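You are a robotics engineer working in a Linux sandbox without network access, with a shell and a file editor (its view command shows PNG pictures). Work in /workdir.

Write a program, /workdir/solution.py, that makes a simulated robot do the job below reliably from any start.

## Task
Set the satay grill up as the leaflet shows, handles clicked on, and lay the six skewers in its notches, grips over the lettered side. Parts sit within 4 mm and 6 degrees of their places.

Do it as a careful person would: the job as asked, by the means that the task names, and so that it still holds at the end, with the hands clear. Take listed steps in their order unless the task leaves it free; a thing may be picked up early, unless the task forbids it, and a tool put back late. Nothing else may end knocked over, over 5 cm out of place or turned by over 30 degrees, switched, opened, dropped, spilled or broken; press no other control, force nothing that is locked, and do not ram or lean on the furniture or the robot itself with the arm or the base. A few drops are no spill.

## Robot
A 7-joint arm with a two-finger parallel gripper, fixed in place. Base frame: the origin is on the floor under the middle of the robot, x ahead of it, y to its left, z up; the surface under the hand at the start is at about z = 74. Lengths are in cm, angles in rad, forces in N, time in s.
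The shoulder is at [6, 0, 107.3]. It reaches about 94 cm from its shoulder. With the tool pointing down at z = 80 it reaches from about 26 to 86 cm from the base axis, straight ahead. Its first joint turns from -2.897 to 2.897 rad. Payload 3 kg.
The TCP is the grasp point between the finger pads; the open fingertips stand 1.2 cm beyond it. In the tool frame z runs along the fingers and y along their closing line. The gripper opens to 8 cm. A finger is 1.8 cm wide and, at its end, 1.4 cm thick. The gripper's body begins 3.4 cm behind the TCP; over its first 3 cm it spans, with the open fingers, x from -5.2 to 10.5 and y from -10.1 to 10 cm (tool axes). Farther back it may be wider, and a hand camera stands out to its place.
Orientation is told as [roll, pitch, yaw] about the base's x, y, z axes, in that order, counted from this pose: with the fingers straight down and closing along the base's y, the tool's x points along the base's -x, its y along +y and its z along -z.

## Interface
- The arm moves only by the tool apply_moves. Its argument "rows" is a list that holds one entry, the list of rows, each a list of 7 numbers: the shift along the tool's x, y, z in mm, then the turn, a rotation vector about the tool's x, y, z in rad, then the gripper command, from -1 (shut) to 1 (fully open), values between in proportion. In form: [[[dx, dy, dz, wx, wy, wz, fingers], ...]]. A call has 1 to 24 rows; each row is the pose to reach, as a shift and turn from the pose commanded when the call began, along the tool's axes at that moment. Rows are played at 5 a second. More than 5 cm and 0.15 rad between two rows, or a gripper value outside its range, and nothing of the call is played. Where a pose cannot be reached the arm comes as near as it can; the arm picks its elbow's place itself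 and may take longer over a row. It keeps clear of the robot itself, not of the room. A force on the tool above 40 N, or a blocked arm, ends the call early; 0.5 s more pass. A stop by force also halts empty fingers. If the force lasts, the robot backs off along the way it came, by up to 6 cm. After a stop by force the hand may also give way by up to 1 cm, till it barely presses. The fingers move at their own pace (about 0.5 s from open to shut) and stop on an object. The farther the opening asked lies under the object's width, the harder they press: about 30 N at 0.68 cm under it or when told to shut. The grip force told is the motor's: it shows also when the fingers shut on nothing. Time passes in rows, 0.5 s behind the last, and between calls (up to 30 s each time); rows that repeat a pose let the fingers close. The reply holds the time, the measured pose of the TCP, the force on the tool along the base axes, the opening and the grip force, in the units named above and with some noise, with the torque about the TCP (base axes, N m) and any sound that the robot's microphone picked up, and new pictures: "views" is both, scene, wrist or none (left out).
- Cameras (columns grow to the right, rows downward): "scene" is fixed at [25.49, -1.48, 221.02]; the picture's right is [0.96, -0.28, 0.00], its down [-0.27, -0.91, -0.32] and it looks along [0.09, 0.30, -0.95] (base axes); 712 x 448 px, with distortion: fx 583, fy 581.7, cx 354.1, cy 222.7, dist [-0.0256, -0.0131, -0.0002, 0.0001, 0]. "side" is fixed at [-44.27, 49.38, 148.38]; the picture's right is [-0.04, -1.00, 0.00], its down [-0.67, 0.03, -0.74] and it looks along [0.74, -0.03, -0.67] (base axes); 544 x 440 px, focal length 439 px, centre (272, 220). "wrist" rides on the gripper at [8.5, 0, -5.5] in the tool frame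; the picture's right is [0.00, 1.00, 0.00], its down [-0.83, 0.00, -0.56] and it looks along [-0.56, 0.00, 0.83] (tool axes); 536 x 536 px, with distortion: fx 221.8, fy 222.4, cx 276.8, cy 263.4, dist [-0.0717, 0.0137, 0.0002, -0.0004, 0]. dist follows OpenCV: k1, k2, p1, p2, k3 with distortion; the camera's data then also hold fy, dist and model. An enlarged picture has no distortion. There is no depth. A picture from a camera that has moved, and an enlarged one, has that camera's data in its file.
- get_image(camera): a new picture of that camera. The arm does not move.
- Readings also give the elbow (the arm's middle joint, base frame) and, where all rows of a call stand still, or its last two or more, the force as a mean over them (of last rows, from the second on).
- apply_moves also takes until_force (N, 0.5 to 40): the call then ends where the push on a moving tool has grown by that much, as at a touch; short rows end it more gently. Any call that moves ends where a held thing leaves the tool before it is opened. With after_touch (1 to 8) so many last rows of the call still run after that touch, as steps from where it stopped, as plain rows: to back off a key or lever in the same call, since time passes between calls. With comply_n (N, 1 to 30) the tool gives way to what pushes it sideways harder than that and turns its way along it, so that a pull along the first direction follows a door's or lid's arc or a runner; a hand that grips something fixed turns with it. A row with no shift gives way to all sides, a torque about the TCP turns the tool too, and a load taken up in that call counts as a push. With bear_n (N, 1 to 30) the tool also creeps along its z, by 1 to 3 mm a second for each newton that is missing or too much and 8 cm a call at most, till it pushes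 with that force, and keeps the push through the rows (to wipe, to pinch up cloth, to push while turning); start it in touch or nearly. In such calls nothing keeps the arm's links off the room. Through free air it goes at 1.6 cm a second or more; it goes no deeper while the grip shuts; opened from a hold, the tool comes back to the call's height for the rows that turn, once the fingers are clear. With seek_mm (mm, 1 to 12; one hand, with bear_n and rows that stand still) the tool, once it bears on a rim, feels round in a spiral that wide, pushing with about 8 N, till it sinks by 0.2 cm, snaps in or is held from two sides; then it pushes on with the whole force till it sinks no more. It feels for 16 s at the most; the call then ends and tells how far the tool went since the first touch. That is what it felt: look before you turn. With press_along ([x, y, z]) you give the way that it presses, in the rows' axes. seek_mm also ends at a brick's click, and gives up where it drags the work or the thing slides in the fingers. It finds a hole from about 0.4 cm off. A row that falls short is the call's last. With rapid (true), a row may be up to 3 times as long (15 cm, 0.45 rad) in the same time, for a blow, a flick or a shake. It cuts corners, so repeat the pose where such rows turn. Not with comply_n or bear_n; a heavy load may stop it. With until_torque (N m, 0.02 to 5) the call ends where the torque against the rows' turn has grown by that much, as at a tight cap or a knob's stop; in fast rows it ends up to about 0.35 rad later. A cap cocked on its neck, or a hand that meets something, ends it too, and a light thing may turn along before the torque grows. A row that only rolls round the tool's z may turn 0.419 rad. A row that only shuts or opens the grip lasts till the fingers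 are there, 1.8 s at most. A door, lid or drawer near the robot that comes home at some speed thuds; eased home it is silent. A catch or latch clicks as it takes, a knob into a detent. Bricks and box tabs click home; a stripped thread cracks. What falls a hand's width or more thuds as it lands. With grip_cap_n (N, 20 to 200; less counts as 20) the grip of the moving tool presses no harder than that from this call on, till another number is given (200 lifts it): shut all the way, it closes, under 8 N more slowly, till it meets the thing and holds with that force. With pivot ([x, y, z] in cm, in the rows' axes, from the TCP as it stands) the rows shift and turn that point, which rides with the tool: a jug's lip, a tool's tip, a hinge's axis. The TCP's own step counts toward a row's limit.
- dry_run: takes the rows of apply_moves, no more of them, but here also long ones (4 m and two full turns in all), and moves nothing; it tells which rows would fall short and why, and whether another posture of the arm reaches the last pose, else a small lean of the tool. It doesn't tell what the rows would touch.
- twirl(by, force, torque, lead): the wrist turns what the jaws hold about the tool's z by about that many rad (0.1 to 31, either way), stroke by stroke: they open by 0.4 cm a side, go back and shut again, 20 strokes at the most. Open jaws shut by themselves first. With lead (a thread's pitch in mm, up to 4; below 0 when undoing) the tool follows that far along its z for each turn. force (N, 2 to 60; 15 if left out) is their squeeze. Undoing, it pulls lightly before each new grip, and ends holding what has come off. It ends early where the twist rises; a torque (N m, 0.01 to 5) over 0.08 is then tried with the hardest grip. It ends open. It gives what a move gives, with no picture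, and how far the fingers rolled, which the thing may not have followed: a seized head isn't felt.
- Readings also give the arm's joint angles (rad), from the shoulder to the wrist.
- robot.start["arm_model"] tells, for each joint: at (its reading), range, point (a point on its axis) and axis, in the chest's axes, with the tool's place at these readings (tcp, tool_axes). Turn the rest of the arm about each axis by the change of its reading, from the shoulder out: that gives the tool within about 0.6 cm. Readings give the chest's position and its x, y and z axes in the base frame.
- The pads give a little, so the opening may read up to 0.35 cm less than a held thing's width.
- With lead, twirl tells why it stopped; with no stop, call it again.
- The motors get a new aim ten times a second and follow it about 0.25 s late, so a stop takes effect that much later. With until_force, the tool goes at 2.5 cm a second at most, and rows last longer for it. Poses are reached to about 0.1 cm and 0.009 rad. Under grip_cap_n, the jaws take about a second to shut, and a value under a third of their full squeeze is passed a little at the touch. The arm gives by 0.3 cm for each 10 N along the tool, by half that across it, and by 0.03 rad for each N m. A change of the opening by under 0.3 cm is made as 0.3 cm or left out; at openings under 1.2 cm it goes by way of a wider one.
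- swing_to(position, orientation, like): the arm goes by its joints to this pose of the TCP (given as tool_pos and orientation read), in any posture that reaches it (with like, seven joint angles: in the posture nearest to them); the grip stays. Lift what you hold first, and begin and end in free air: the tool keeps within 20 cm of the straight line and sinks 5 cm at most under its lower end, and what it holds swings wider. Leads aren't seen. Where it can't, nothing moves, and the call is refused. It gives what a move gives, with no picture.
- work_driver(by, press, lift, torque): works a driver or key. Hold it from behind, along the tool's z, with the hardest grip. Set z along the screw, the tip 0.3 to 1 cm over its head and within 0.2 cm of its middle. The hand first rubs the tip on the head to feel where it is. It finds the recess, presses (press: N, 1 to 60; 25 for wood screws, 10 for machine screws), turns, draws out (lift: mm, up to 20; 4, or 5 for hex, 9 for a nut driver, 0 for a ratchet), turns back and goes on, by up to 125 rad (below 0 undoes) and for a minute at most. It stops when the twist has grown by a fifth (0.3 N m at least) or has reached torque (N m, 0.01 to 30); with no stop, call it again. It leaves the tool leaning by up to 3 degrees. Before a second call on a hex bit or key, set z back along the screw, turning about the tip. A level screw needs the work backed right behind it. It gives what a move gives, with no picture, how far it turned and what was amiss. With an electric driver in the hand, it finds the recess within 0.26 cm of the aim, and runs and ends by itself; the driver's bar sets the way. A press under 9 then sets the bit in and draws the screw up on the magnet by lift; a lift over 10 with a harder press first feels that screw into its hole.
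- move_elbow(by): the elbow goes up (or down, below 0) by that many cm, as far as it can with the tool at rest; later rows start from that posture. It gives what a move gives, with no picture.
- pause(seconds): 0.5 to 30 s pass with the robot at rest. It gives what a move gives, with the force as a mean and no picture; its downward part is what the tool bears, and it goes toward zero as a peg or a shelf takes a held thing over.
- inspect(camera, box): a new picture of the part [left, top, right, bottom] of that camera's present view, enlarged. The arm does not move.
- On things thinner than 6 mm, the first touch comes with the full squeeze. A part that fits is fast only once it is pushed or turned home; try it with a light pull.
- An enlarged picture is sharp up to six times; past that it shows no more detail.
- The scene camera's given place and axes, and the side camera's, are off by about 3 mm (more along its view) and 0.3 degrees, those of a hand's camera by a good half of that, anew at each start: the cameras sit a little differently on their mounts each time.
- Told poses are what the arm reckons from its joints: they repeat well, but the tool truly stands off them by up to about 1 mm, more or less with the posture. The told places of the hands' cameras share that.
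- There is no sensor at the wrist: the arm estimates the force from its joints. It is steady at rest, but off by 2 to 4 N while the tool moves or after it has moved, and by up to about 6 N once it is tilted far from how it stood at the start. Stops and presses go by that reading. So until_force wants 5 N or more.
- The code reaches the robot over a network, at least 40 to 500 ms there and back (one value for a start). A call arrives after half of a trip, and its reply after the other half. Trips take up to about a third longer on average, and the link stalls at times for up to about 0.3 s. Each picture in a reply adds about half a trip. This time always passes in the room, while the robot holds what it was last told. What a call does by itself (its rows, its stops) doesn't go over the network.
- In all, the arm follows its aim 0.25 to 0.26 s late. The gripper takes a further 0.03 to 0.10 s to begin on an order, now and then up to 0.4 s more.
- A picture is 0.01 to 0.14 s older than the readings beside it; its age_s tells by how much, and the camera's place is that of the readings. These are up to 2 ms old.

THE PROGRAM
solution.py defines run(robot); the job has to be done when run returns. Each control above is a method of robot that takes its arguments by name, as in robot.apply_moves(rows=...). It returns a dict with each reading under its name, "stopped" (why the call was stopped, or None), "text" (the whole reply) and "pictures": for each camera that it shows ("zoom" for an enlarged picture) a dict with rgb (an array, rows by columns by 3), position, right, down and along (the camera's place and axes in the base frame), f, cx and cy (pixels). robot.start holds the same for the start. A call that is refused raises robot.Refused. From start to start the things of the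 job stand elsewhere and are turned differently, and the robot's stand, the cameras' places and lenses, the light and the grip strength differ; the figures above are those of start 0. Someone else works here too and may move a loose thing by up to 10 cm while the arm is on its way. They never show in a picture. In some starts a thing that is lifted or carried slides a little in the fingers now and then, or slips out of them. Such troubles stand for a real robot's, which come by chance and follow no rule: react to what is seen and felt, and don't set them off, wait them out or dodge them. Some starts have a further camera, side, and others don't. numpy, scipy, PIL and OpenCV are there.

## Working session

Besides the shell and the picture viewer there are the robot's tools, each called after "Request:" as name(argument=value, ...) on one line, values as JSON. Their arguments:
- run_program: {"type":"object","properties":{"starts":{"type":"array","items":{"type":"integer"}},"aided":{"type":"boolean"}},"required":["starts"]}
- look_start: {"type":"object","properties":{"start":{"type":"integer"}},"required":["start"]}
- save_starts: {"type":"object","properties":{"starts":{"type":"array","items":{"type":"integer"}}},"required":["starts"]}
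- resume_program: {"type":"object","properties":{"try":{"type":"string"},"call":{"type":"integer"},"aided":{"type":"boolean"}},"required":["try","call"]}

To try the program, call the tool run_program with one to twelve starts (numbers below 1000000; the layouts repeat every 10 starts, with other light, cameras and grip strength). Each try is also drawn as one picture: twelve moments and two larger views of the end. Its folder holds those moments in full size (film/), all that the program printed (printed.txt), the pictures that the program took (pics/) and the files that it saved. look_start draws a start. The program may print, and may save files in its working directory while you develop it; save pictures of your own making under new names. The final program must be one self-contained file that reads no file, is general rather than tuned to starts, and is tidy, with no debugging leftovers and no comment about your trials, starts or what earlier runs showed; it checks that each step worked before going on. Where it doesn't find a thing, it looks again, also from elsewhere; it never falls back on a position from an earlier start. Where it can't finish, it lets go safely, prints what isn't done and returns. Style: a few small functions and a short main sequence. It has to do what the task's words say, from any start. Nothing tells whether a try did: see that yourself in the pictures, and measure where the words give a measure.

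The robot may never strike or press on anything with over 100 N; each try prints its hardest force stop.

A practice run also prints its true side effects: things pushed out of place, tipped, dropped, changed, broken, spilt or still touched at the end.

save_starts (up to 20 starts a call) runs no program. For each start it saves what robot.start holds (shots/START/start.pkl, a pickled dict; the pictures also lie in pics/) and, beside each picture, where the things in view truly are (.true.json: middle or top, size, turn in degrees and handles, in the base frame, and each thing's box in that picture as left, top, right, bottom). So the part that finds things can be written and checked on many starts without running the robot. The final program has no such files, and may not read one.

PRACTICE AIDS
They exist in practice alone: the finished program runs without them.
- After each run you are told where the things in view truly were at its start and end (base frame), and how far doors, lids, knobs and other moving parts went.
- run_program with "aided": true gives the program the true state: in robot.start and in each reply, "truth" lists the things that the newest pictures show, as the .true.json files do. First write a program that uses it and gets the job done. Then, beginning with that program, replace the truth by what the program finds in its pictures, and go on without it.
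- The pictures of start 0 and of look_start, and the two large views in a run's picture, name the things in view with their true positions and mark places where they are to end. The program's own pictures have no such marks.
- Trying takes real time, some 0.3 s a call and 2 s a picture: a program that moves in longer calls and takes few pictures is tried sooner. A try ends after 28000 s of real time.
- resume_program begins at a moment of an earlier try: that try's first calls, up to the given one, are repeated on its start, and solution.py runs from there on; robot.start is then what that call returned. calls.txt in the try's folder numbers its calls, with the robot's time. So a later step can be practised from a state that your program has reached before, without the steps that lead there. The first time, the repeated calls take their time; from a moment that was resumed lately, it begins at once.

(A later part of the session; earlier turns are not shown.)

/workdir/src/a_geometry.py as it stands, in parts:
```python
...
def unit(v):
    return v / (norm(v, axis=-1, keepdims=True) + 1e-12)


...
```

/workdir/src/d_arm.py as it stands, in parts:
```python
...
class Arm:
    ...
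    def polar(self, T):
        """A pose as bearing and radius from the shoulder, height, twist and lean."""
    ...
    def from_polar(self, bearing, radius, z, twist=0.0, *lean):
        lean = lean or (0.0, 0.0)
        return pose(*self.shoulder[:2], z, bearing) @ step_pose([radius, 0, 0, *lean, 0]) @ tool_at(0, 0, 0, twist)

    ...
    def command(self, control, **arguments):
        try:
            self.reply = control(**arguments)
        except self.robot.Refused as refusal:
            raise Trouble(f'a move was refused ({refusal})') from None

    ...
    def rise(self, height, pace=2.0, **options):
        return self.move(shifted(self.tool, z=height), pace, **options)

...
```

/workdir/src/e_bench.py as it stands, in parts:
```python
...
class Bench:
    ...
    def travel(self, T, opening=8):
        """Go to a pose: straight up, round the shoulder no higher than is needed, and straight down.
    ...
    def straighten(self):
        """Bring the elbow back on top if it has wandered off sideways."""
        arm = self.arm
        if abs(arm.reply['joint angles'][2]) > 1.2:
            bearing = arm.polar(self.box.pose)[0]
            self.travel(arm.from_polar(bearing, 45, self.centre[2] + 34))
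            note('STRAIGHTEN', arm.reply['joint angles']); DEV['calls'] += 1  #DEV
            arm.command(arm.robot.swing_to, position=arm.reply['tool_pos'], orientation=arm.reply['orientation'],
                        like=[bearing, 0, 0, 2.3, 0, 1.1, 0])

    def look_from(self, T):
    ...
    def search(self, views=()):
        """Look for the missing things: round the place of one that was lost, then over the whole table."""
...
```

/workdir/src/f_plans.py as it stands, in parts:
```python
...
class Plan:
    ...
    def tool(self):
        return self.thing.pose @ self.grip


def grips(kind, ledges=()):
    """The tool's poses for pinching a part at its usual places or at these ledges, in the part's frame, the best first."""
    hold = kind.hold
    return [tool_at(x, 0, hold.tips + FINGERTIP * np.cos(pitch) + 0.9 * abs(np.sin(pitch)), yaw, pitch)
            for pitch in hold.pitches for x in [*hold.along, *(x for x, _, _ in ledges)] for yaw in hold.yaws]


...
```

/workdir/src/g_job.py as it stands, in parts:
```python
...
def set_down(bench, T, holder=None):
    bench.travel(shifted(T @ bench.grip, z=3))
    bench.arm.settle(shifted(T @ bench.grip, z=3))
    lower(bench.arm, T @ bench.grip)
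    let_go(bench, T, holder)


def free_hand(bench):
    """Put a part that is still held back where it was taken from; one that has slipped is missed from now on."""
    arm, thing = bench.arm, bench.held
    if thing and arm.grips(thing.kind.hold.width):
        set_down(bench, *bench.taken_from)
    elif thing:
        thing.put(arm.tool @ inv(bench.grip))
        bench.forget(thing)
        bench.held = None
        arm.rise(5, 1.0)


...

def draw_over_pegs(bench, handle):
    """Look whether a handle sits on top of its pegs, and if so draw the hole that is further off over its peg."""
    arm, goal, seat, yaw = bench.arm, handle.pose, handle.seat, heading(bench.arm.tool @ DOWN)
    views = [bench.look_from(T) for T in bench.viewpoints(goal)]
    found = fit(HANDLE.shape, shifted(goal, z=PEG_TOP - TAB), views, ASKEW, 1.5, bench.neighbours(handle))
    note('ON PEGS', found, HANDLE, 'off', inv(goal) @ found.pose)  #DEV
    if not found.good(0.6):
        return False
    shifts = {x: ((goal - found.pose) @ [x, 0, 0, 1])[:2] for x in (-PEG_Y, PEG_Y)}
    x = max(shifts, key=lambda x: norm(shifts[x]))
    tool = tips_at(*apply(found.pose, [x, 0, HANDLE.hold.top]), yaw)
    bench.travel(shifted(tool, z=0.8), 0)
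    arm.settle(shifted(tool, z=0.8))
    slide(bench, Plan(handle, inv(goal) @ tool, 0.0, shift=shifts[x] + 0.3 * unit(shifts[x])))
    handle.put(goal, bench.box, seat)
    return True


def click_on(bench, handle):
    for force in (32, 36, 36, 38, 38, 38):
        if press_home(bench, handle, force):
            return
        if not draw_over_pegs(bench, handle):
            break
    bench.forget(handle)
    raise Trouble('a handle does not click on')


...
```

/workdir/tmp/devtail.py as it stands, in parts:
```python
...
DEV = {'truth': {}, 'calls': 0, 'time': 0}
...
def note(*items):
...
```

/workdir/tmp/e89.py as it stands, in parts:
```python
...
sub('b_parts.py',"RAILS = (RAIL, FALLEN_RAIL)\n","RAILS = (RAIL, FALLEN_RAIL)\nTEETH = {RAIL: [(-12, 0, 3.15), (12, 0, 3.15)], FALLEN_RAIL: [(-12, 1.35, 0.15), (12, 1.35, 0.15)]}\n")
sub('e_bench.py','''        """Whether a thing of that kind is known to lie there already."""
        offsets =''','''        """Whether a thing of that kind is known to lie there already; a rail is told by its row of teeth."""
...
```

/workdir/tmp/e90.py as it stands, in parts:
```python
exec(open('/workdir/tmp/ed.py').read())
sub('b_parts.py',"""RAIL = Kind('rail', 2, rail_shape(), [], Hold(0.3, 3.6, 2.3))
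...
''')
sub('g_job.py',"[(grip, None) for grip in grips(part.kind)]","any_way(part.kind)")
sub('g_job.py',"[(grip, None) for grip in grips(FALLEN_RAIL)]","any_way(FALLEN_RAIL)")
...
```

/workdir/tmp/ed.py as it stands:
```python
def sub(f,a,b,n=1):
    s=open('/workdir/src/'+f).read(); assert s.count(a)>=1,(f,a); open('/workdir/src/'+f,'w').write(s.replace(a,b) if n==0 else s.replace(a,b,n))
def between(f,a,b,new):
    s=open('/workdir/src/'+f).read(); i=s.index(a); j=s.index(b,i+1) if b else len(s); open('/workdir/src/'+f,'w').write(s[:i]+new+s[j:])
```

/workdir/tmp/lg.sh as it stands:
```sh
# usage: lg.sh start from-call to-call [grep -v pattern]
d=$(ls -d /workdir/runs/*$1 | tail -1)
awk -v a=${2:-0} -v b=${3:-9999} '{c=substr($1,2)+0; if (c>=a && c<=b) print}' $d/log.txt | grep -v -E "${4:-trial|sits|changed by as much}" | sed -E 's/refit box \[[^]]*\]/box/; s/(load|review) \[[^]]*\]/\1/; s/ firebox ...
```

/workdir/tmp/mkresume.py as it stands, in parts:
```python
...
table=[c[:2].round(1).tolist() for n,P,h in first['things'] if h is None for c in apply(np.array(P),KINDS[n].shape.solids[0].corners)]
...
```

```bash
cd /workdir; cp old/final_v3.py solution.py; for s in 360 361 362 363 364 365 366 367 368 369; do d=$(ls -d runs/*start$s | tail -1); echo "== $s"; grep -E "FORCED|END|STOOD|PLAN (fallen )?rail \[.*\]$" $d/log.txt | cut -c1-120 | tail -6; done
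```

```text
== 360
[278 470s] FORCED DROP rail [31.91 48.19 91.24 -43.83 -0.09 179.93]
[375 648s] END worst 43.98 log4 [-0.2 0.2 0.] a0 t120; vege-7 [30.3 18. -10.3] a-97 t0; shri-11 [42.9 0.4 -9.5] a91 t0; 
== 361
[285 445s] FORCED DROP rail [48.54 30.14 91.51 -47.46 -0.01 179.98]
[301 515s] PLAN rail [47.4 30.62 74.12 132.25 0.01 0.03] grip [12.78 -0.22 5.07 45. 25. 0.] 0.000 [-15.81 12.25]
[320 584s] PLAN rail [36.22 40.21 74.11 135.41 0.05 0.] grip [9. 0. 3.5 0. 0. 0.] 1.900 [-3.29 2.27]
[392 746s] END worst 42.41 vege-7 [36.6 5.4 -9.5] a92 t0; shri-11 [41.3 0.3 -9.5] a92 t0; shri-2 [32.3 0.3 -9.5] a92 t0;
== 362
[269 442s] FORCED DROP rail [28.72 40.29 91.25 -50.81 -0.04 -179.73]
[313 538s] PLAN rail [28.53 40.52 74.11 129.35 0.01 -0.13] grip [4.5 0. 3.5 0. 0. 0.] 1.900 [-5.31 4.56]
[386 689s] END worst 45.60 vege-7 [22.8 21.8 -10.3] a-85 t0; shri-11 [44.5 -2. -9.5] a91 t0; shri-2 [35.5 -2. -9.5] a91 
== 363
[284 576s] PLAN rail [44.44 31.13 74.06 -90.67 -0.03 0.06] grip [-13. 0. 3.5 180. 0. 0.] 1.900 [-3.43 6.1]
[319 680s] PLAN fallen rail [43.17 37.15 74.08 -90.75 -0.01 0.02] grip [0. 0. 1.5 45. 0. 0.] 0.000 [0.14 11.]
[350 803s] FORCED DROP fallen rail [47.2 47.69 80.28 -53.99 -0.01 179.95]
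[397 926s] STOOD UP 0.290 36.000 [0. 0. 3.5 180. 0. 180.]
[457 1067s] END worst 40.94 vege-7 [9.3 18. -10.3] a-71 t0; shri-11 [36.8 -15.2 -9.5] a94 t0; shri-2 [27.8 -15.2 -9.5] a
== 364
[234 364s] FORCED DROP rail [55.99 19.22 91.45 -44.13 0.06 -179.96]
[357 720s] END worst 44.37 grat0 [0.1 0.5 0.] a-2 t0; log-9 [0.1 1. 0.] a-2 t0; log9 [0.2 0.2 0.] a-1 t0; log-4 [0.1 0.6
== 365
[239 361s] FORCED DROP rail [26.08 48.38 91.22 -42.9 0.19 -179.98]
[352 582s] END worst 46.51 vege-7 [41. -1.7 -9.5] a85 t0; shri-11 [45. -6.8 -9.5] a85 t0; shri-2 [36. -6.8 -9.5] a85 t0;
== 366
[267 481s] FORCED DROP rail [32.67 38.13 91.43 -43.19 0.04 180.]
[276 505s] PLAN fallen rail [29.55 37.6 74.04 137.32 0.05 0.01] grip [13. 0. 1.5 -120. 0. 0.] 0.000 [-20.59 18.98]
[331 662s] STOOD UP 0.290 33.200 [0. 0. 3.5 180. 0. 180.]
[371 727s] END worst 43.02 vege-7 [24.2 14.6 -10.3] a-74 t0; shri-11 [41.8 -3.4 -9.5] a89 t0; shri-2 [32.8 -3.4 -9.5] a8
== 367
[506 842s] FORCED DROP rail [37.89 44.56 89.16 -36.48 -3.45 180.]
[541 930s] END worst 43.94 vege-7 [38.5 -0.7 -9.5] a86 t0; shri-11 [42.5 -5.8 -9.5] a87 t0; shri-2 [33.5 -5.8 -9.5] a87 
== 368
[285 428s] FORCED DROP rail [50.85 22.73 91.29 -96.07 0.14 -179.99]
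[293 448s] PLAN fallen rail [51.71 23.94 74.14 -95.12 0. 0.02] grip [-13. -1.3 1.5 45. 0. 0.] 0.000 [-1.36 15.94]
[368 619s] STOOD UP 0.290 42.200 [0. 0. 3.5 180. 0. 180.]
[408 673s] END worst 43.63 vege-7 [37.7 3.4 -9.5] a93 t0; shri-11 [42.5 -1.7 -9.5] a93 t0; shri-2 [33.5 -1.7 -9.5] a93 t
== 369
[350 602s] PLAN rail [32.72 37.82 74.06 136.41 -0.07 -0.04] grip [0. -0.56 4.99 90. 15. 0.] 0.000 [-20.16 8.8]
[369 670s] PLAN fallen rail [29.94 38.04 74.07 136.36 -0.19 0.03] grip [-4.5 1.3 1.5 -90. 0. 0.] 0.000 [-16.65 11.08]
[375 709s] PLAN fallen rail [29.92 38.12 74.08 136.44 -0.18 0.1] grip [4.5 1.3 1.5 -90. 0. 0.] 0.000 [-16.67 11.06]
[378 714s] PLAN fallen rail [29.9 38.15 74.08 136.88 -0.18 0.12] grip [13. 1.3 1.5 -135. 0. 0.] 0.000 [-16.75 10.93]
[395 746s] PLAN fallen rail [16.12 48.01 74.07 138.25 -0.09 0.] grip [0. 0. 1.5 15. 0. 0.] 0.000 [-2.85 -0.94]
[431 854s] END worst 43.77 log-9 [0. 0. 0.] a-1 t60; rail0 [0.9 9.7 -9.9] a-3 t90; vege-7 [-24. 3.8 -9.5] a-92 t0; shri-
```

```bash
cd /workdir; W=200 sh tmp/lg.sh 097_start369 366 432 'trial|sits|changed by as much|finds|refit box|resting' | head -40; echo == 362; grep -E -B2 "TROUBLE" runs/097_start362/log.txt | cut -c1-230 | tail -3; echo == 366;  grep -E "reply.*40 N|reply.*force" runs/097_start366/log.txt | grep -v "changed by as much" | cut -c1-250
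```

```text
[369] RUMMAGED [32.31 37.94 75.13 136.37 -0.7 19.1] s=0.62 n=897 err=[1.8 1.6 2.8 0.4] tilt=90 rail
[369] RUMMAGED [29.92 38.05 74.05 136.42 -0.4 5.43] s=0.89 n=624 fallen rail
[369] TROUBLE no rail was found
[369] PLAN fallen rail [29.94 38.04 74.07 136.36 -0.19 0.03] grip [-4.5 1.3 1.5 -90. 0. 0.] 0.000 [-16.65 11.08]
[373] locate [29.87 38.13 74.07 136.14 -0.17 0.06] s=0.93 n=266 fallen rail
[375] locate [29.92 38.12 74.08 136.44 -0.18 0.1] s=0.97 n=230 fallen rail
[375] PLAN fallen rail [29.92 38.12 74.08 136.44 -0.18 0.1] grip [4.5 1.3 1.5 -90. 0. 0.] 0.000 [-16.67 11.06]
[378] locate [29.9 38.15 74.08 136.88 -0.18 0.12] s=0.87 n=266 fallen rail
[378] PLAN fallen rail [29.9 38.15 74.08 136.88 -0.18 0.12] grip [13. 1.3 1.5 -135. 0. 0.] 0.000 [-16.75 10.93]
[380] locate [29.99 38.08 74.07 136.52 -0.21 0.15] s=0.88 n=236 fallen rail
[382] locate [30. 38.13 74.06 136.56 -0.22 0.18] s=0.90 n=172 fallen rail
[395] RUMMAGED [13.52 52.6 74.69 138. -0.47 -27.42] s=0.39 n=1289 err=[-5.1 1.7 2.4 0.] tilt=90 rail
[395] RUMMAGED [16.12 48.01 74.11 138.25 -0.23 -0.96] s=0.96 n=805 fallen rail
[395] PLAN fallen rail [16.12 48.01 74.07 138.25 -0.09 0.] grip [0. 0. 1.5 15. 0. 0.] 0.000 [-2.85 -0.94]
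[398] locate [16.1 47.98 74.06 138.38 -0.1 0.] s=0.97 n=249 fallen rail
[400] locate [16.04 48. 74.06 138.3 -0.22 -0.01] s=0.95 n=221 fallen rail
[412] RUMMAGED [14.99 48.33 74.59 137.88 -0.74 -22.08] s=0.43 n=1285 err=[0.2 1.6 2.3 -0.1] tilt=90 rail
[412] RUMMAGED [13.74 47.34 74.11 138.01 -0.22 -3.57] s=0.95 n=804 fallen rail
[412] PLAN fallen rail [13.73 47.34 74.06 138. -0.1 -0.02] grip [0. 0. 1.15 0. 0. 0.] 5.200 None
[415] locate [13.74 47.29 74.06 138.09 -0.15 -0.02] s=0.96 n=244 fallen rail
[417] locate [13.69 47.34 74.06 138.07 -0.2 0.] s=0.93 n=229 fallen rail
[423] pinch fallen rail 0.041 3.550 45.400
[425] reply stopped in row 9: the held thing left the tool thud at [27.13 29.89 82.98 -43.46 -0.34 175.82] off [-1.11 -0.61 -0.08 0.01 0. -0.01] F [0.0, 2.7, 0.6]
[425] TROUBLE the arm was stopped on its way (stopped in row 9: the held thing left the tool)
[428] reply at [26.96 29.93 88.63 -47.47 -0.4 175.82] off [-3.69 -0.33 7.43 -0.02 0.09 -2.55] F [-0.9, 0.1, -0.4]
[428] TROUBLE the arm was stopped on its way (None)
[429] reply at [26.96 29.93 88.62 -47.42 -0.4 175.7] off [-3.7 -0.32 7.44 -0.02 0.09 -2.55] F [-1.0, 0.2, -0.4]
[429] TROUBLE the arm was stopped on its way (None)
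[430] reply at [26.96 29.93 88.63 -47.42 -0.4 175.82] off [-3.7 -0.32 7.43 -0.02 0.09 -2.55] F [-0.9, 0.2, -0.4]
[430] TROUBLE the arm was stopped on its way (None)
[431] reply at [26.96 29.93 88.63 -47.42 -0.4 175.82] off [-3.7 -0.32 7.43 -0.02 0.09 -2.55] F [-0.7, 0.1, -0.5]
[431] TROUBLE the arm was stopped on its way (None)
[431] END worst 43.77 log-9 [0. 0. 0.] a-1 t60; rail0 [0.9 9.7 -9.9] a-3 t90; vege-7 [-24. 3.8 -9.5] a-92 t0; shri-11 [-19.3 8.8 -9.5] a-92 t0; shri-2 [-28.3 8.8 -9.5] a-92 t0
== 362
[334 574s] PLAN rail [23.2 45.04 74.09 129.21 -0.01 -0.02] grip [0. 0. 3.5 0. 0. 0.] 1.900 None
[335 606s] reply at [25.59 46.48 93.74 4.9 0.17 -179.89] off [0.4 -2.77 -6.47 -0. -0. -0.97] F [-0.9, -1.9, 0.8] q [2.86 -0.96 -1.58 2.28 -1.08 1.18 -1.33]
[335 606s] TROUBLE the arm was stopped on its way (None)
== 366
[284 550s] reply stopped in row 7: the force on the tool passed its limit at 40 N (the readings are from after the stop); the commanded pose is now the measured one at [20.32 46.49 75.55 -162.7 -0.11 -179.89] off [-0.01 -0.04 -0.84 0. 0. 0.] F [-1.8,
```

```bash
cd /workdir; W=190 sh tmp/lg.sh 097_start367 20 260 'trial|sits|finds|refit box|resting|seen' | grep -v "changed by as much" | head -60
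```

```text
[24] PLAN handle [10.39 48.06 74.11 133.16 0.09 -0.01] grip [0. 0. 2.4 0. 0. 0.] 3.800 None
[27] locate [10.49 48.18 74.12 133.12 0.07 -0.02] s=1.00 n=166 err=[0.1 0.1 0.1 0.1] handle
[29] locate [10.52 48.17 74.12 133.35 0.04 0.04] s=1.00 n=134 err=[0.1 0.1 0.1 0.3] handle
[35] pinch handle -0.053 2.130 35.700
[38] load s=0.99 n=76 err=[0.1 0.1 0.2 0.6] tilt=1 handle moved [-0.05 -0.05 -0.01 -0.09 -0.03 0.02]
[40] load s=0.98 n=74 err=[0. 0.1 0.1 -0.4] handle moved [-0.02 0.07 -0.01 -0.11 -0.01 -0.04]
[45] load s=0.99 n=76 err=[0.1 0.1 0.2 0.] tilt=1 handle moved [0.04 -0.03 0. 0.11 -0.01 -0.01]
[45] lowered 0.022
[53] reply snap at [28.24 59.52 84.12 -126.08 0.17 -180.] off [-0.05 0.01 -1.25 0. -0. 0.] F [-3.6, -8.4, 23.5]
[53] press True 0.048 [-3.6, -8.4, 23.5]
[54] reply at [28.19 59.36 85.84 -126.03 0.11 -180.] off [0.16 -0.05 1.28 -0. 0. -0.] F [-0.3, -0.4, -0.8]
[54] PLAN handle [2.23 64.33 74.01 172.94 0.06 0.04] grip [0. 0. 2.4 0. 0. 0.] 3.800 None
[57] locate [2.3 64.46 74.02 173.12 0.04 0.06] s=1.00 n=166 err=[0. 0. 0. 0.1] handle
[59] locate [2.31 64.45 74.03 172.97 -0.02 0.06] s=1.00 n=102 err=[0. 0. 0. 0.] handle
[65] pinch handle -0.010 2.130 35.800
[69] load s=0.98 n=74 err=[0. 0. 0. 0.] handle moved [-0.05 -0.03 0. 0.18 -0.03 0.]
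[71] load s=0.95 n=75 err=[0. -0.1 0. -0.3] handle moved [0.12 0.13 0.02 0.07 0.04 -0.03]
[74] load s=0.97 n=74 err=[0. 0. 0.1 0.] tilt=1 handle moved [-0.13 -0.11 0. 0.09 -0.03 0.04]
[74] lowered 0.032
[82] reply stopped in row 10: the force on the tool passed its limit at 40 N (the readings are from after the stop) at [54.77 40.17 85.47 -126.49 0.06 -179.37] off [-0.18 -0.36 -2.6 0.01 -0.
[82] press False 1.405 [1.8, 1.1, -0.2]
[90] ON PEGS [54.21 40.52 81.8 53.72 0.05 -7.1] s=0.93 n=192 err=[-0.1 -0.2 0.1 -0.3] tilt=8 handle off [0.13 0.3 1.34 -0.09 0.05 -7.1]
[101] press False 1.385 [1.6, -0.2, 3.1]
[109] ON PEGS [54.05 40.51 81.86 53.64 -0.21 -4.59] s=0.89 n=185 err=[-0.1 -0.2 0.1 -0.4] tilt=5 handle off [0.03 0.42 1.39 -0.16 -0.21 -4.59]
[121] press False 1.395 [-0.7, 0.0, 4.1]
[129] ON PEGS [54.05 40.6 81.84 53.64 -0.12 -3.56] s=0.95 n=184 err=[0. -0.1 0. -0.4] tilt=4 handle off [0.1 0.47 1.37 -0.16 -0.12 -3.56]
[138] press False 1.395 [-0.1, -0.2, 5.0]
[146] ON PEGS [54.05 40.65 81.88 53.55 0.15 -2.88] s=0.87 n=185 err=[-0.1 -0.1 0.1 -0.5] tilt=2 handle off [0.14 0.51 1.41 -0.25 0.15 -2.88]
[156] reply stopped in row 13: the force on the tool passed its limit at 41 N (the readings are from after the stop) at [54.65 40.19 85.42 -126.37 0.17 -179.89] off [-0.12 -0.25 -2.55 0. -0.
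[156] press False 1.355 [-1.1, -1.7, 4.5]
[164] ON PEGS [54.05 40.61 81.85 53.68 -0.33 -2.86] s=0.89 n=185 err=[0. -0.1 0. -0.3] tilt=3 handle off [0.11 0.48 1.38 -0.13 -0.33 -2.86]
[175] press False 1.375 [0.3, -0.7, 7.1]
[183] ON PEGS [54.06 40.67 81.85 53.73 -0.11 -2.61] s=0.90 n=185 err=[-0.1 -0.1 0. -0.3] tilt=3 handle off [0.16 0.5 1.38 -0.08 -0.11 -2.61]
[191] TROUBLE a handle does not click on
[198] RUMMAGED [54.04 40.57 81.84 53.8 -0.34 -2.61] s=0.90 n=185 err=[-0.1 -0.1 0. -0.2] tilt=4 handle
[198] PLAN handle [54.04 40.57 81.84 53.8 -0.34 -2.61] grip [0. 0. 3.6 0. 0. 0.] 0.000 [2.02 -4.57]
[200] locate [54.02 40.58 81.84 54. -0.35 -2.64] s=0.99 n=89 err=[-0.1 -0.1 0. 0.] tilt=4 handle
[202] locate [54.06 40.59 81.85 53.82 -0.41 -2.71] s=0.99 n=91 err=[0. -0.1 0. -0.2] tilt=4 handle
[207] PLAN handle [56.06 36.02 81.85 53.82 -0.41 -2.71] grip [0. 0. 2.4 0. 0. 0.] 3.800 None
[210] locate [55.12 38.74 74.01 25.81 -0.01 0.02] s=0.97 n=88 err=[0. -0.1 0. -0.2] handle
[210] PLAN handle [55.12 38.74 74.01 25.81 -0.01 0.02] grip [3.48 0.04 3.9 -60. 35. 0.] 0.000 [3.24 2.34]
[213] locate [55.17 38.72 74.01 25.35 -0.01 0.] s=0.87 n=30 err=[0. -0.1 0. -0.7] handle
[215] locate [55.24 38.69 74.01 25.88 -0.01 0.] s=0.93 n=27 err=[0.1 -0.2 0. -0.1] handle
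[220] PLAN handle [58.44 40.99 74.01 25.88 -0.01 0.] grip [3.5 0. 3.6 165. 0. 0.] 0.000 [4.5 2.18]
[224] locate [57.45 40.9 74.01 24.21 0.02 0.1] s=0.99 n=133 err=[0. 0. 0. -0.8] handle
[224] PLAN handle [57.45 40.9 74.01 24.21 0.02 0.1] grip [3.36 0.54 3.79 -75. 15. 0.] 0.000 [3.31 2.25]
[227] locate [57.63 40.83 74.01 24.61 0.02 0.11] s=0.76 n=59 err=[0.1 -0.1 0. -0.4] handle
[229] locate [57.64 40.74 74.01 25.61 0.03 0.13] s=0.84 n=49 err=[0.1 -0.2 0. 0.6] handle
[234] PLAN handle [60.88 42.99 74.01 25.61 0.03 0.13] grip [2. 0. 2.4 180. 0. 0.] 3.800 None
[237] locate [60.02 42.65 74.02 31.24 0.04 0.14] s=1.00 n=134 err=[0. 0. 0. 0.2] handle
[237] TROUBLE no handle could be brought within grasp
[237] PLAN handle [60.02 42.65 74.02 31.24 0.04 0.14] grip [2. 0. 3.6 165. 0. 0.] 0.000 [3.01 2.64]
[240] locate [60. 42.65 74.02 31.19 0.07 0.17] s=1.00 n=133 err=[0. 0. 0. 0.2] handle
[242] locate [60. 42.65 74.03 31.35 0.13 0.16] s=0.98 n=106 err=[0. 0. 0. 0.3] handle
[247] PLAN handle [62.96 45.35 74.03 31.35 0.13 0.16] grip [0. 0. 2.4 180. 0. 0.] 3.800 None
[250] locate [63.09 45.37 74.04 31.6 0.16 0.15] s=0.99 n=166 err=[0. 0. 0. -0.4] handle
[252] locate [63.08 45.35 74.05 31.9 0.21 0.09] s=1.00 n=134 err=[0. 0. 0. -0.1] handle
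[258] pinch handle 0.032 2.130 35.800
```

```bash
cd /workdir; awk '{c=substr($1,2)+0; if (c>=74 && c<=122) print}' runs/097_start367/log.txt | grep -v -E "trial|sits" | sed -E 's/; the commanded pose is now the measured one//; s/ q \[.*//; s/the force on the tool had changed by as much as asked//' | cut -c1-220; echo; for f in $(grep -l "ON PEGS" runs/0[5-9]*/log.txt); do echo $(basename $(dirname $f)) $(grep -c "ON PEGS" $f) $(grep -c "does not click" $f) $(grep "ON PEGS" $f | sed -E 's/.*off //' | head -3); done; echo; ls runs/0[7-9]*/log.txt | wc -l; grep -h " press " runs/0[7-9]*/log.txt | awk '{print $4}' | sort | uniq -c; awk '{c=substr($1,2)+0; if (c>=423) print}' runs/097_start369/log.txt | grep -o " q .*"
```

```text
[74 137s] load [54.31 40.16 82.96 54.03 0.26 0.41] s=0.97 n=74 err=[0. 0. 0.1 0.] tilt=1 handle moved [-0.13 -0.11 0. 0.09 -0.03 0.04]
[74 137s] refit box [41.31 49.75 74.02 -36.23 0. 0.] s=0.91 n=37 err=[0.1 -0.1 0. -0.2] firebox
[74 137s] lowered 0.032
[82 148s] reply stopped in row 10: the force on the tool passed its limit at 40 N (the readings are from after the stop) at [54.77 40.17 85.47 -126.49 0.06 -179.37] off [-0.18 -0.36 -2.6 0.01 -0. 0.] F [1.8, 1.1, -0.2]
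[82 148s] press False 1.405 [1.8, 1.1, -0.2]
[90 163s] ON PEGS [54.21 40.52 81.8 53.72 0.05 -7.1] s=0.93 n=192 err=[-0.1 -0.2 0.1 -0.3] tilt=8 handle off [0.13 0.3 1.34 -0.09 0.05 -7.1]
[95 174s] reply stopped in row 7: the force on the tool changed by as much as was asked; the commanded pose now lies on the row's line, as far along as the tool got at [52.63 38.67 85.51 -126.49 -0.11 -179.83] off [0.03 
[101 183s] reply stopped in row 14: the force on the tool changed by as much as was asked; the commanded pose now lies on the row's line, as far along as the tool got at [54.76 40.21 85.45 -126.6 0.34 -179.89] off [-0.2 
[101 183s] press False 1.385 [1.6, -0.2, 3.1]
[109 199s] ON PEGS [54.05 40.51 81.86 53.64 -0.21 -4.59] s=0.89 n=185 err=[-0.1 -0.2 0.1 -0.4] tilt=5 handle off [0.03 0.42 1.39 -0.16 -0.21 -4.59]
[115 210s] reply stopped in row 7: the force on the tool changed by as much as was asked; the commanded pose now lies on the row's line, as far along as the tool got at [52.6 38.66 85.47 -126.71 0.11 -179.89] off [-0.06 
[121 219s] reply stopped in row 13: the force on the tool changed by as much as was asked; the commanded pose now lies on the row's line, as far along as the tool got at [54.6 40.25 85.46 -126.6 0.11 -179.77] off [-0.14 
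[121 219s] press False 1.395 [-0.7, 0.0, 4.1]

097_start367 6 1 [0.13 0.3 1.34 -0.09 0.05 -7.1] [0.03 0.42 1.39 -0.16 -0.21 -4.59] [0.1 0.47 1.37 -0.16 -0.12 -3.56]

79
      6 False
    122 True
 q [2.23 0.17 -1.18 2.77 0.43 0.41 -1.73]
 q [2.86 0.49 -1.77 2.73 0.76 0.75 -1.9]
 q [2.86 0.49 -1.77 2.73 0.76 0.75 -1.9]
 q [2.86 0.49 -1.77 2.73 0.76 0.75 -1.9]
 q [2.86 0.49 -1.77 2.73 0.76 0.75 -1.9]
```

```bash
cd /workdir; cat > tmp/e91.py <<'EOF'
exec(open('/workdir/tmp/ed.py').read())
sub('e_bench.py','''        """Bring the elbow back on top if it has wandered off sideways."""
        arm = self.arm
        if abs(arm.reply['joint angles'][2]) > 1.2:
            bearing = arm.polar(self.box.pose)[0]
            self.travel(arm.from_polar(bearing, 45, self.centre[2] + 34))
            note('STRAIGHTEN', arm.reply['joint angles']); DEV['calls'] += 1  #DEV
            arm.command(arm.robot.swing_to, position=arm.reply['tool_pos'], orientation=arm.reply['orientation'],
                        like=[bearing, 0, 0, 2.3, 0, 1.1, 0])
''','''        """Bring the elbow back on top if it has wandered off sideways, by a swing high over the table."""
        arm = self.arm
        if abs(arm.reply['joint angles'][2]) > 1.2:
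            bearing = arm.polar(self.box.pose)[0]
            T = arm.from_polar(bearing, 45, self.centre[2] + 34)
            try:
                self.travel(T)
            except Trouble:  # a joint at its limit may bar the way
                arm.rise(T[2, 3] - arm.tool[2, 3])
            note('STRAIGHTEN', arm.reply['joint angles'], arm.tool); DEV['calls'] += 1  #DEV
            if arm.tool[2, 3] > self.centre[2] + 24:
                arm.command(arm.robot.swing_to, position=T[:3, 3].tolist(), orientation=[0, 0, bearing],
                            like=[bearing, 0, 0, 2.3, 0, 1.1, 0])
''')
sub('g_job.py','''    if thing and arm.grips(thing.kind.hold.width):
        set_down(''','''    if thing and arm.grips(thing.kind.hold.width):
        bench.straighten()
        set_down(''')
sub('g_job.py','''            free_hand(bench)
            bench.search()
''','''            free_hand(bench)
            bench.straighten()
            bench.search()
''')
sub('g_job.py','def draw_over_pegs(bench, handle):','def draw_over_pegs(bench, handle, overshoot):')
sub('g_job.py','shifts[x] + 0.3 * unit(shifts[x])','shifts[x] + overshoot * unit(shifts[x])')
sub('g_job.py','''    for force in (32, 36, 36, 38, 38, 38):
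''','''    for force, overshoot in zip((32, 36, 36, 38, 38, 38), (0.3, 0.6, 0.9, 1.2, 1.5, 1.8)):
''')
sub('g_job.py','if not draw_over_pegs(bench, handle):','if not draw_over_pegs(bench, handle, overshoot):')
EOF
python3 tmp/e91.py; cat tmp/mkresume.py; sed -n 110,140p tmp/devtail.py; sed -n '428,436p' runs/097_start369/calls.txt | cut -c1-120; sed -n '88,96p' runs/097_start367/calls.txt | cut -c1-120
```

```text
# usage: mkresume.py run_start look_call experiment.py : solution.py = build + state at that look + experiment
exec(open('/workdir/tmp/dev.py').read())
L=Looks(sys.argv[1]); r=L.rows[L.calls.index(int(sys.argv[2]))]; b,v=replay(L,r[0])
first=[q[6] for q in L.rows if q[6] and len(q[6]['things'])>10][0]
table=[c[:2].round(1).tolist() for n,P,h in first['things'] if h is None for c in apply(np.array(P),KINDS[n].shape.solids[0].corners)]
home=[P for n,P,h in first['things'] if n=='rail stand'][0]
st=dict(r[6],mount=r[5] if r[1]=='wrist' else None,greys={n:[g.tolist() for g in c.greys[:7]] for n,c in L.cams.items()},table=table,home=home,shoulder=b.arm.shoulder.tolist(),calls=r[0])
os.system('sh /workdir/tmp/build.sh')
open('/workdir/solution.py','a').write('\nSTATE='+repr(st)+'''
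def dev_resume(robot):
    class R: start = dict(robot.start, pictures={'wrist': 0, 'scene': 0}, arm_model={'point': [0, 0]}, **{'chest position': STATE['shoulder']})
    b = Bench(R); b.arm.robot = robot; b.arm.reply = robot.pause(seconds=0.5); b.missing = []; dev_start(robot, b)
    K = {k.name: k for k in (FIREBOX, LEAFLET, BOARD, STAND, GRATE, HANDLE, LOG, RAIL, FALLEN_RAIL, SHRIMP, VEGETABLE)}
    b.things = [Thing(K[n], np.array(P)) for n, P, h in STATE['things']]
    for t, (n, P, h) in zip(b.things, STATE['things']):
        t.holder = None if h is None else b.things[h]
        t.home = np.array(STATE['home']) if t.kind is STAND else t.place
        if h == 0: t.seat = min((s for s in SEATS if s.kind is t.kind), key=lambda s: distance(s.place, t.place))
    b.box = b.things[0]; b.centre = np.array(STATE['centre']); b.table = STATE['table']
    b.arm.cameras['wrist'].mount = np.array(STATE['mount'])
    for n, g in STATE['greys'].items(): b.arm.cameras[n].greys = [np.array(x) for x in g]
    return b
'''+open(sys.argv[3]).read())
    for t in tr:
        kind, T = true_pose(t)
        seat = [s for s in SEATS if s.kind is kind and distance(b.box.pose @ s.place, T) < 1]
        if seat:
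            b.things.append(Thing(kind, seat[0].place, b.box, seat[0]))
            b.missing = [m for m in b.missing if m is not next((m for m in b.missing if m.kind is kind), None)]
    b.search(views)
    b.things = [t for t in b.things if t.kind is not RAIL or t.seat]
    note('ADOPTED', [t.kind.name for t in b.things], [t.kind.name for t in b.missing])
    return b
def dev_rails(arm, tag):
    r = arm.robot.get_image(camera='side'); DEV['calls'] += 1
    note(tag, 'opening', arm.opening, 'force', arm.reply['finger_force'], [(t['centre'], t['yaw'], t['tilt']) for t in r['truth'] if 'rail' in t['name'] and t['centre'][2] < 82])
428 851.4 s apply_moves
429 852.2 s apply_moves
430 853.1 s apply_moves
431 853.9 s apply_moves
432 854.0 s get_image
433 854.1 s get_image
434 854.2 s get_image
88 158.5 s get_image
89 163.2 s apply_moves
90 163.4 s get_image
91 168.7 s apply_moves
92 169.6 s apply_moves
93 170.7 s apply_moves
94 171.6 s apply_moves
95 173.7 s apply_moves
96 174.6 s apply_moves
```

```bash
cd /workdir; ls; ls old; cat tmp/final.sh; cat tmp/build.sh; cat tmp/e91.py; wc -l src/*.py
```

```text
old
pics
runs
shots
solution.py
src
start0
tmp
final_v1.py
final_v2.py
final_v3.py
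src_v1
src_v10
src_v11
src_v12
src_v13
src_v2
src_v3
src_v4
src_v5
src_v6
src_v7
src_v8
src_v9
cd /workdir && cat src/[a-y]_*.py | grep -v '#DEV$' > solution.py && python -c "import ast;ast.parse(open('solution.py').read())" && ! grep -n -E "DEV|note\b|note_|dev_|six\(|open\(" solution.py
cd /workdir && cat src/[a-y]_*.py tmp/devtail.py > solution.py && python -c "import ast;ast.parse(open('solution.py').read())"
exec(open('/workdir/tmp/ed.py').read())
sub('e_bench.py','''        """Bring the elbow back on top if it has wandered off sideways."""
        arm = self.arm
        if abs(arm.reply['joint angles'][2]) > 1.2:
            bearing = arm.polar(self.box.pose)[0]
            self.travel(arm.from_polar(bearing, 45, self.centre[2] + 34))
            note('STRAIGHTEN', arm.reply['joint angles']); DEV['calls'] += 1  #DEV
            arm.command(arm.robot.swing_to, position=arm.reply['tool_pos'], orientation=arm.reply['orientation'],
                        like=[bearing, 0, 0, 2.3, 0, 1.1, 0])
''','''        """Bring the elbow back on top if it has wandered off sideways, by a swing high over the table."""
        arm = self.arm
        if abs(arm.reply['joint angles'][2]) > 1.2:
            bearing = arm.polar(self.box.pose)[0]
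            T = arm.from_polar(bearing, 45, self.centre[2] + 34)
            try:
                self.travel(T)
            except Trouble:  # a joint at its limit may bar the way
                arm.rise(T[2, 3] - arm.tool[2, 3])
            note('STRAIGHTEN', arm.reply['joint angles'], arm.tool); DEV['calls'] += 1  #DEV
            if arm.tool[2, 3] > self.centre[2] + 24:
                arm.command(arm.robot.swing_to, position=T[:3, 3].tolist(), orientation=[0, 0, bearing],
                            like=[bearing, 0, 0, 2.3, 0, 1.1, 0])
''')
sub('g_job.py','''    if thing and arm.grips(thing.kind.hold.width):
        set_down(''','''    if thing and arm.grips(thing.kind.hold.width):
        bench.straighten()
        set_down(''')
sub('g_job.py','''            free_hand(bench)
            bench.search()
''','''            free_hand(bench)
            bench.straighten()
            bench.search()
''')
sub('g_job.py','def draw_over_pegs(bench, handle):','def draw_over_pegs(bench, handle, overshoot):')
sub('g_job.py','shifts[x] + 0.3 * unit(shifts[x])','shifts[x] + overshoot * unit(shifts[x])')
sub('g_job.py','''    for force in (32, 36, 36, 38, 38, 38):
''','''    for force, overshoot in zip((32, 36, 36, 38, 38, 38), (0.3, 0.6, 0.9, 1.2, 1.5, 1.8)):
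''')
sub('g_job.py','if not draw_over_pegs(bench, handle):','if not draw_over_pegs(bench, handle, overshoot):')
  177 src/a_geometry.py
  216 src/b_parts.py
  270 src/c_seeing.py
  125 src/d_arm.py
  457 src/e_bench.py
  168 src/f_plans.py
  421 src/g_job.py
 1834 total
```

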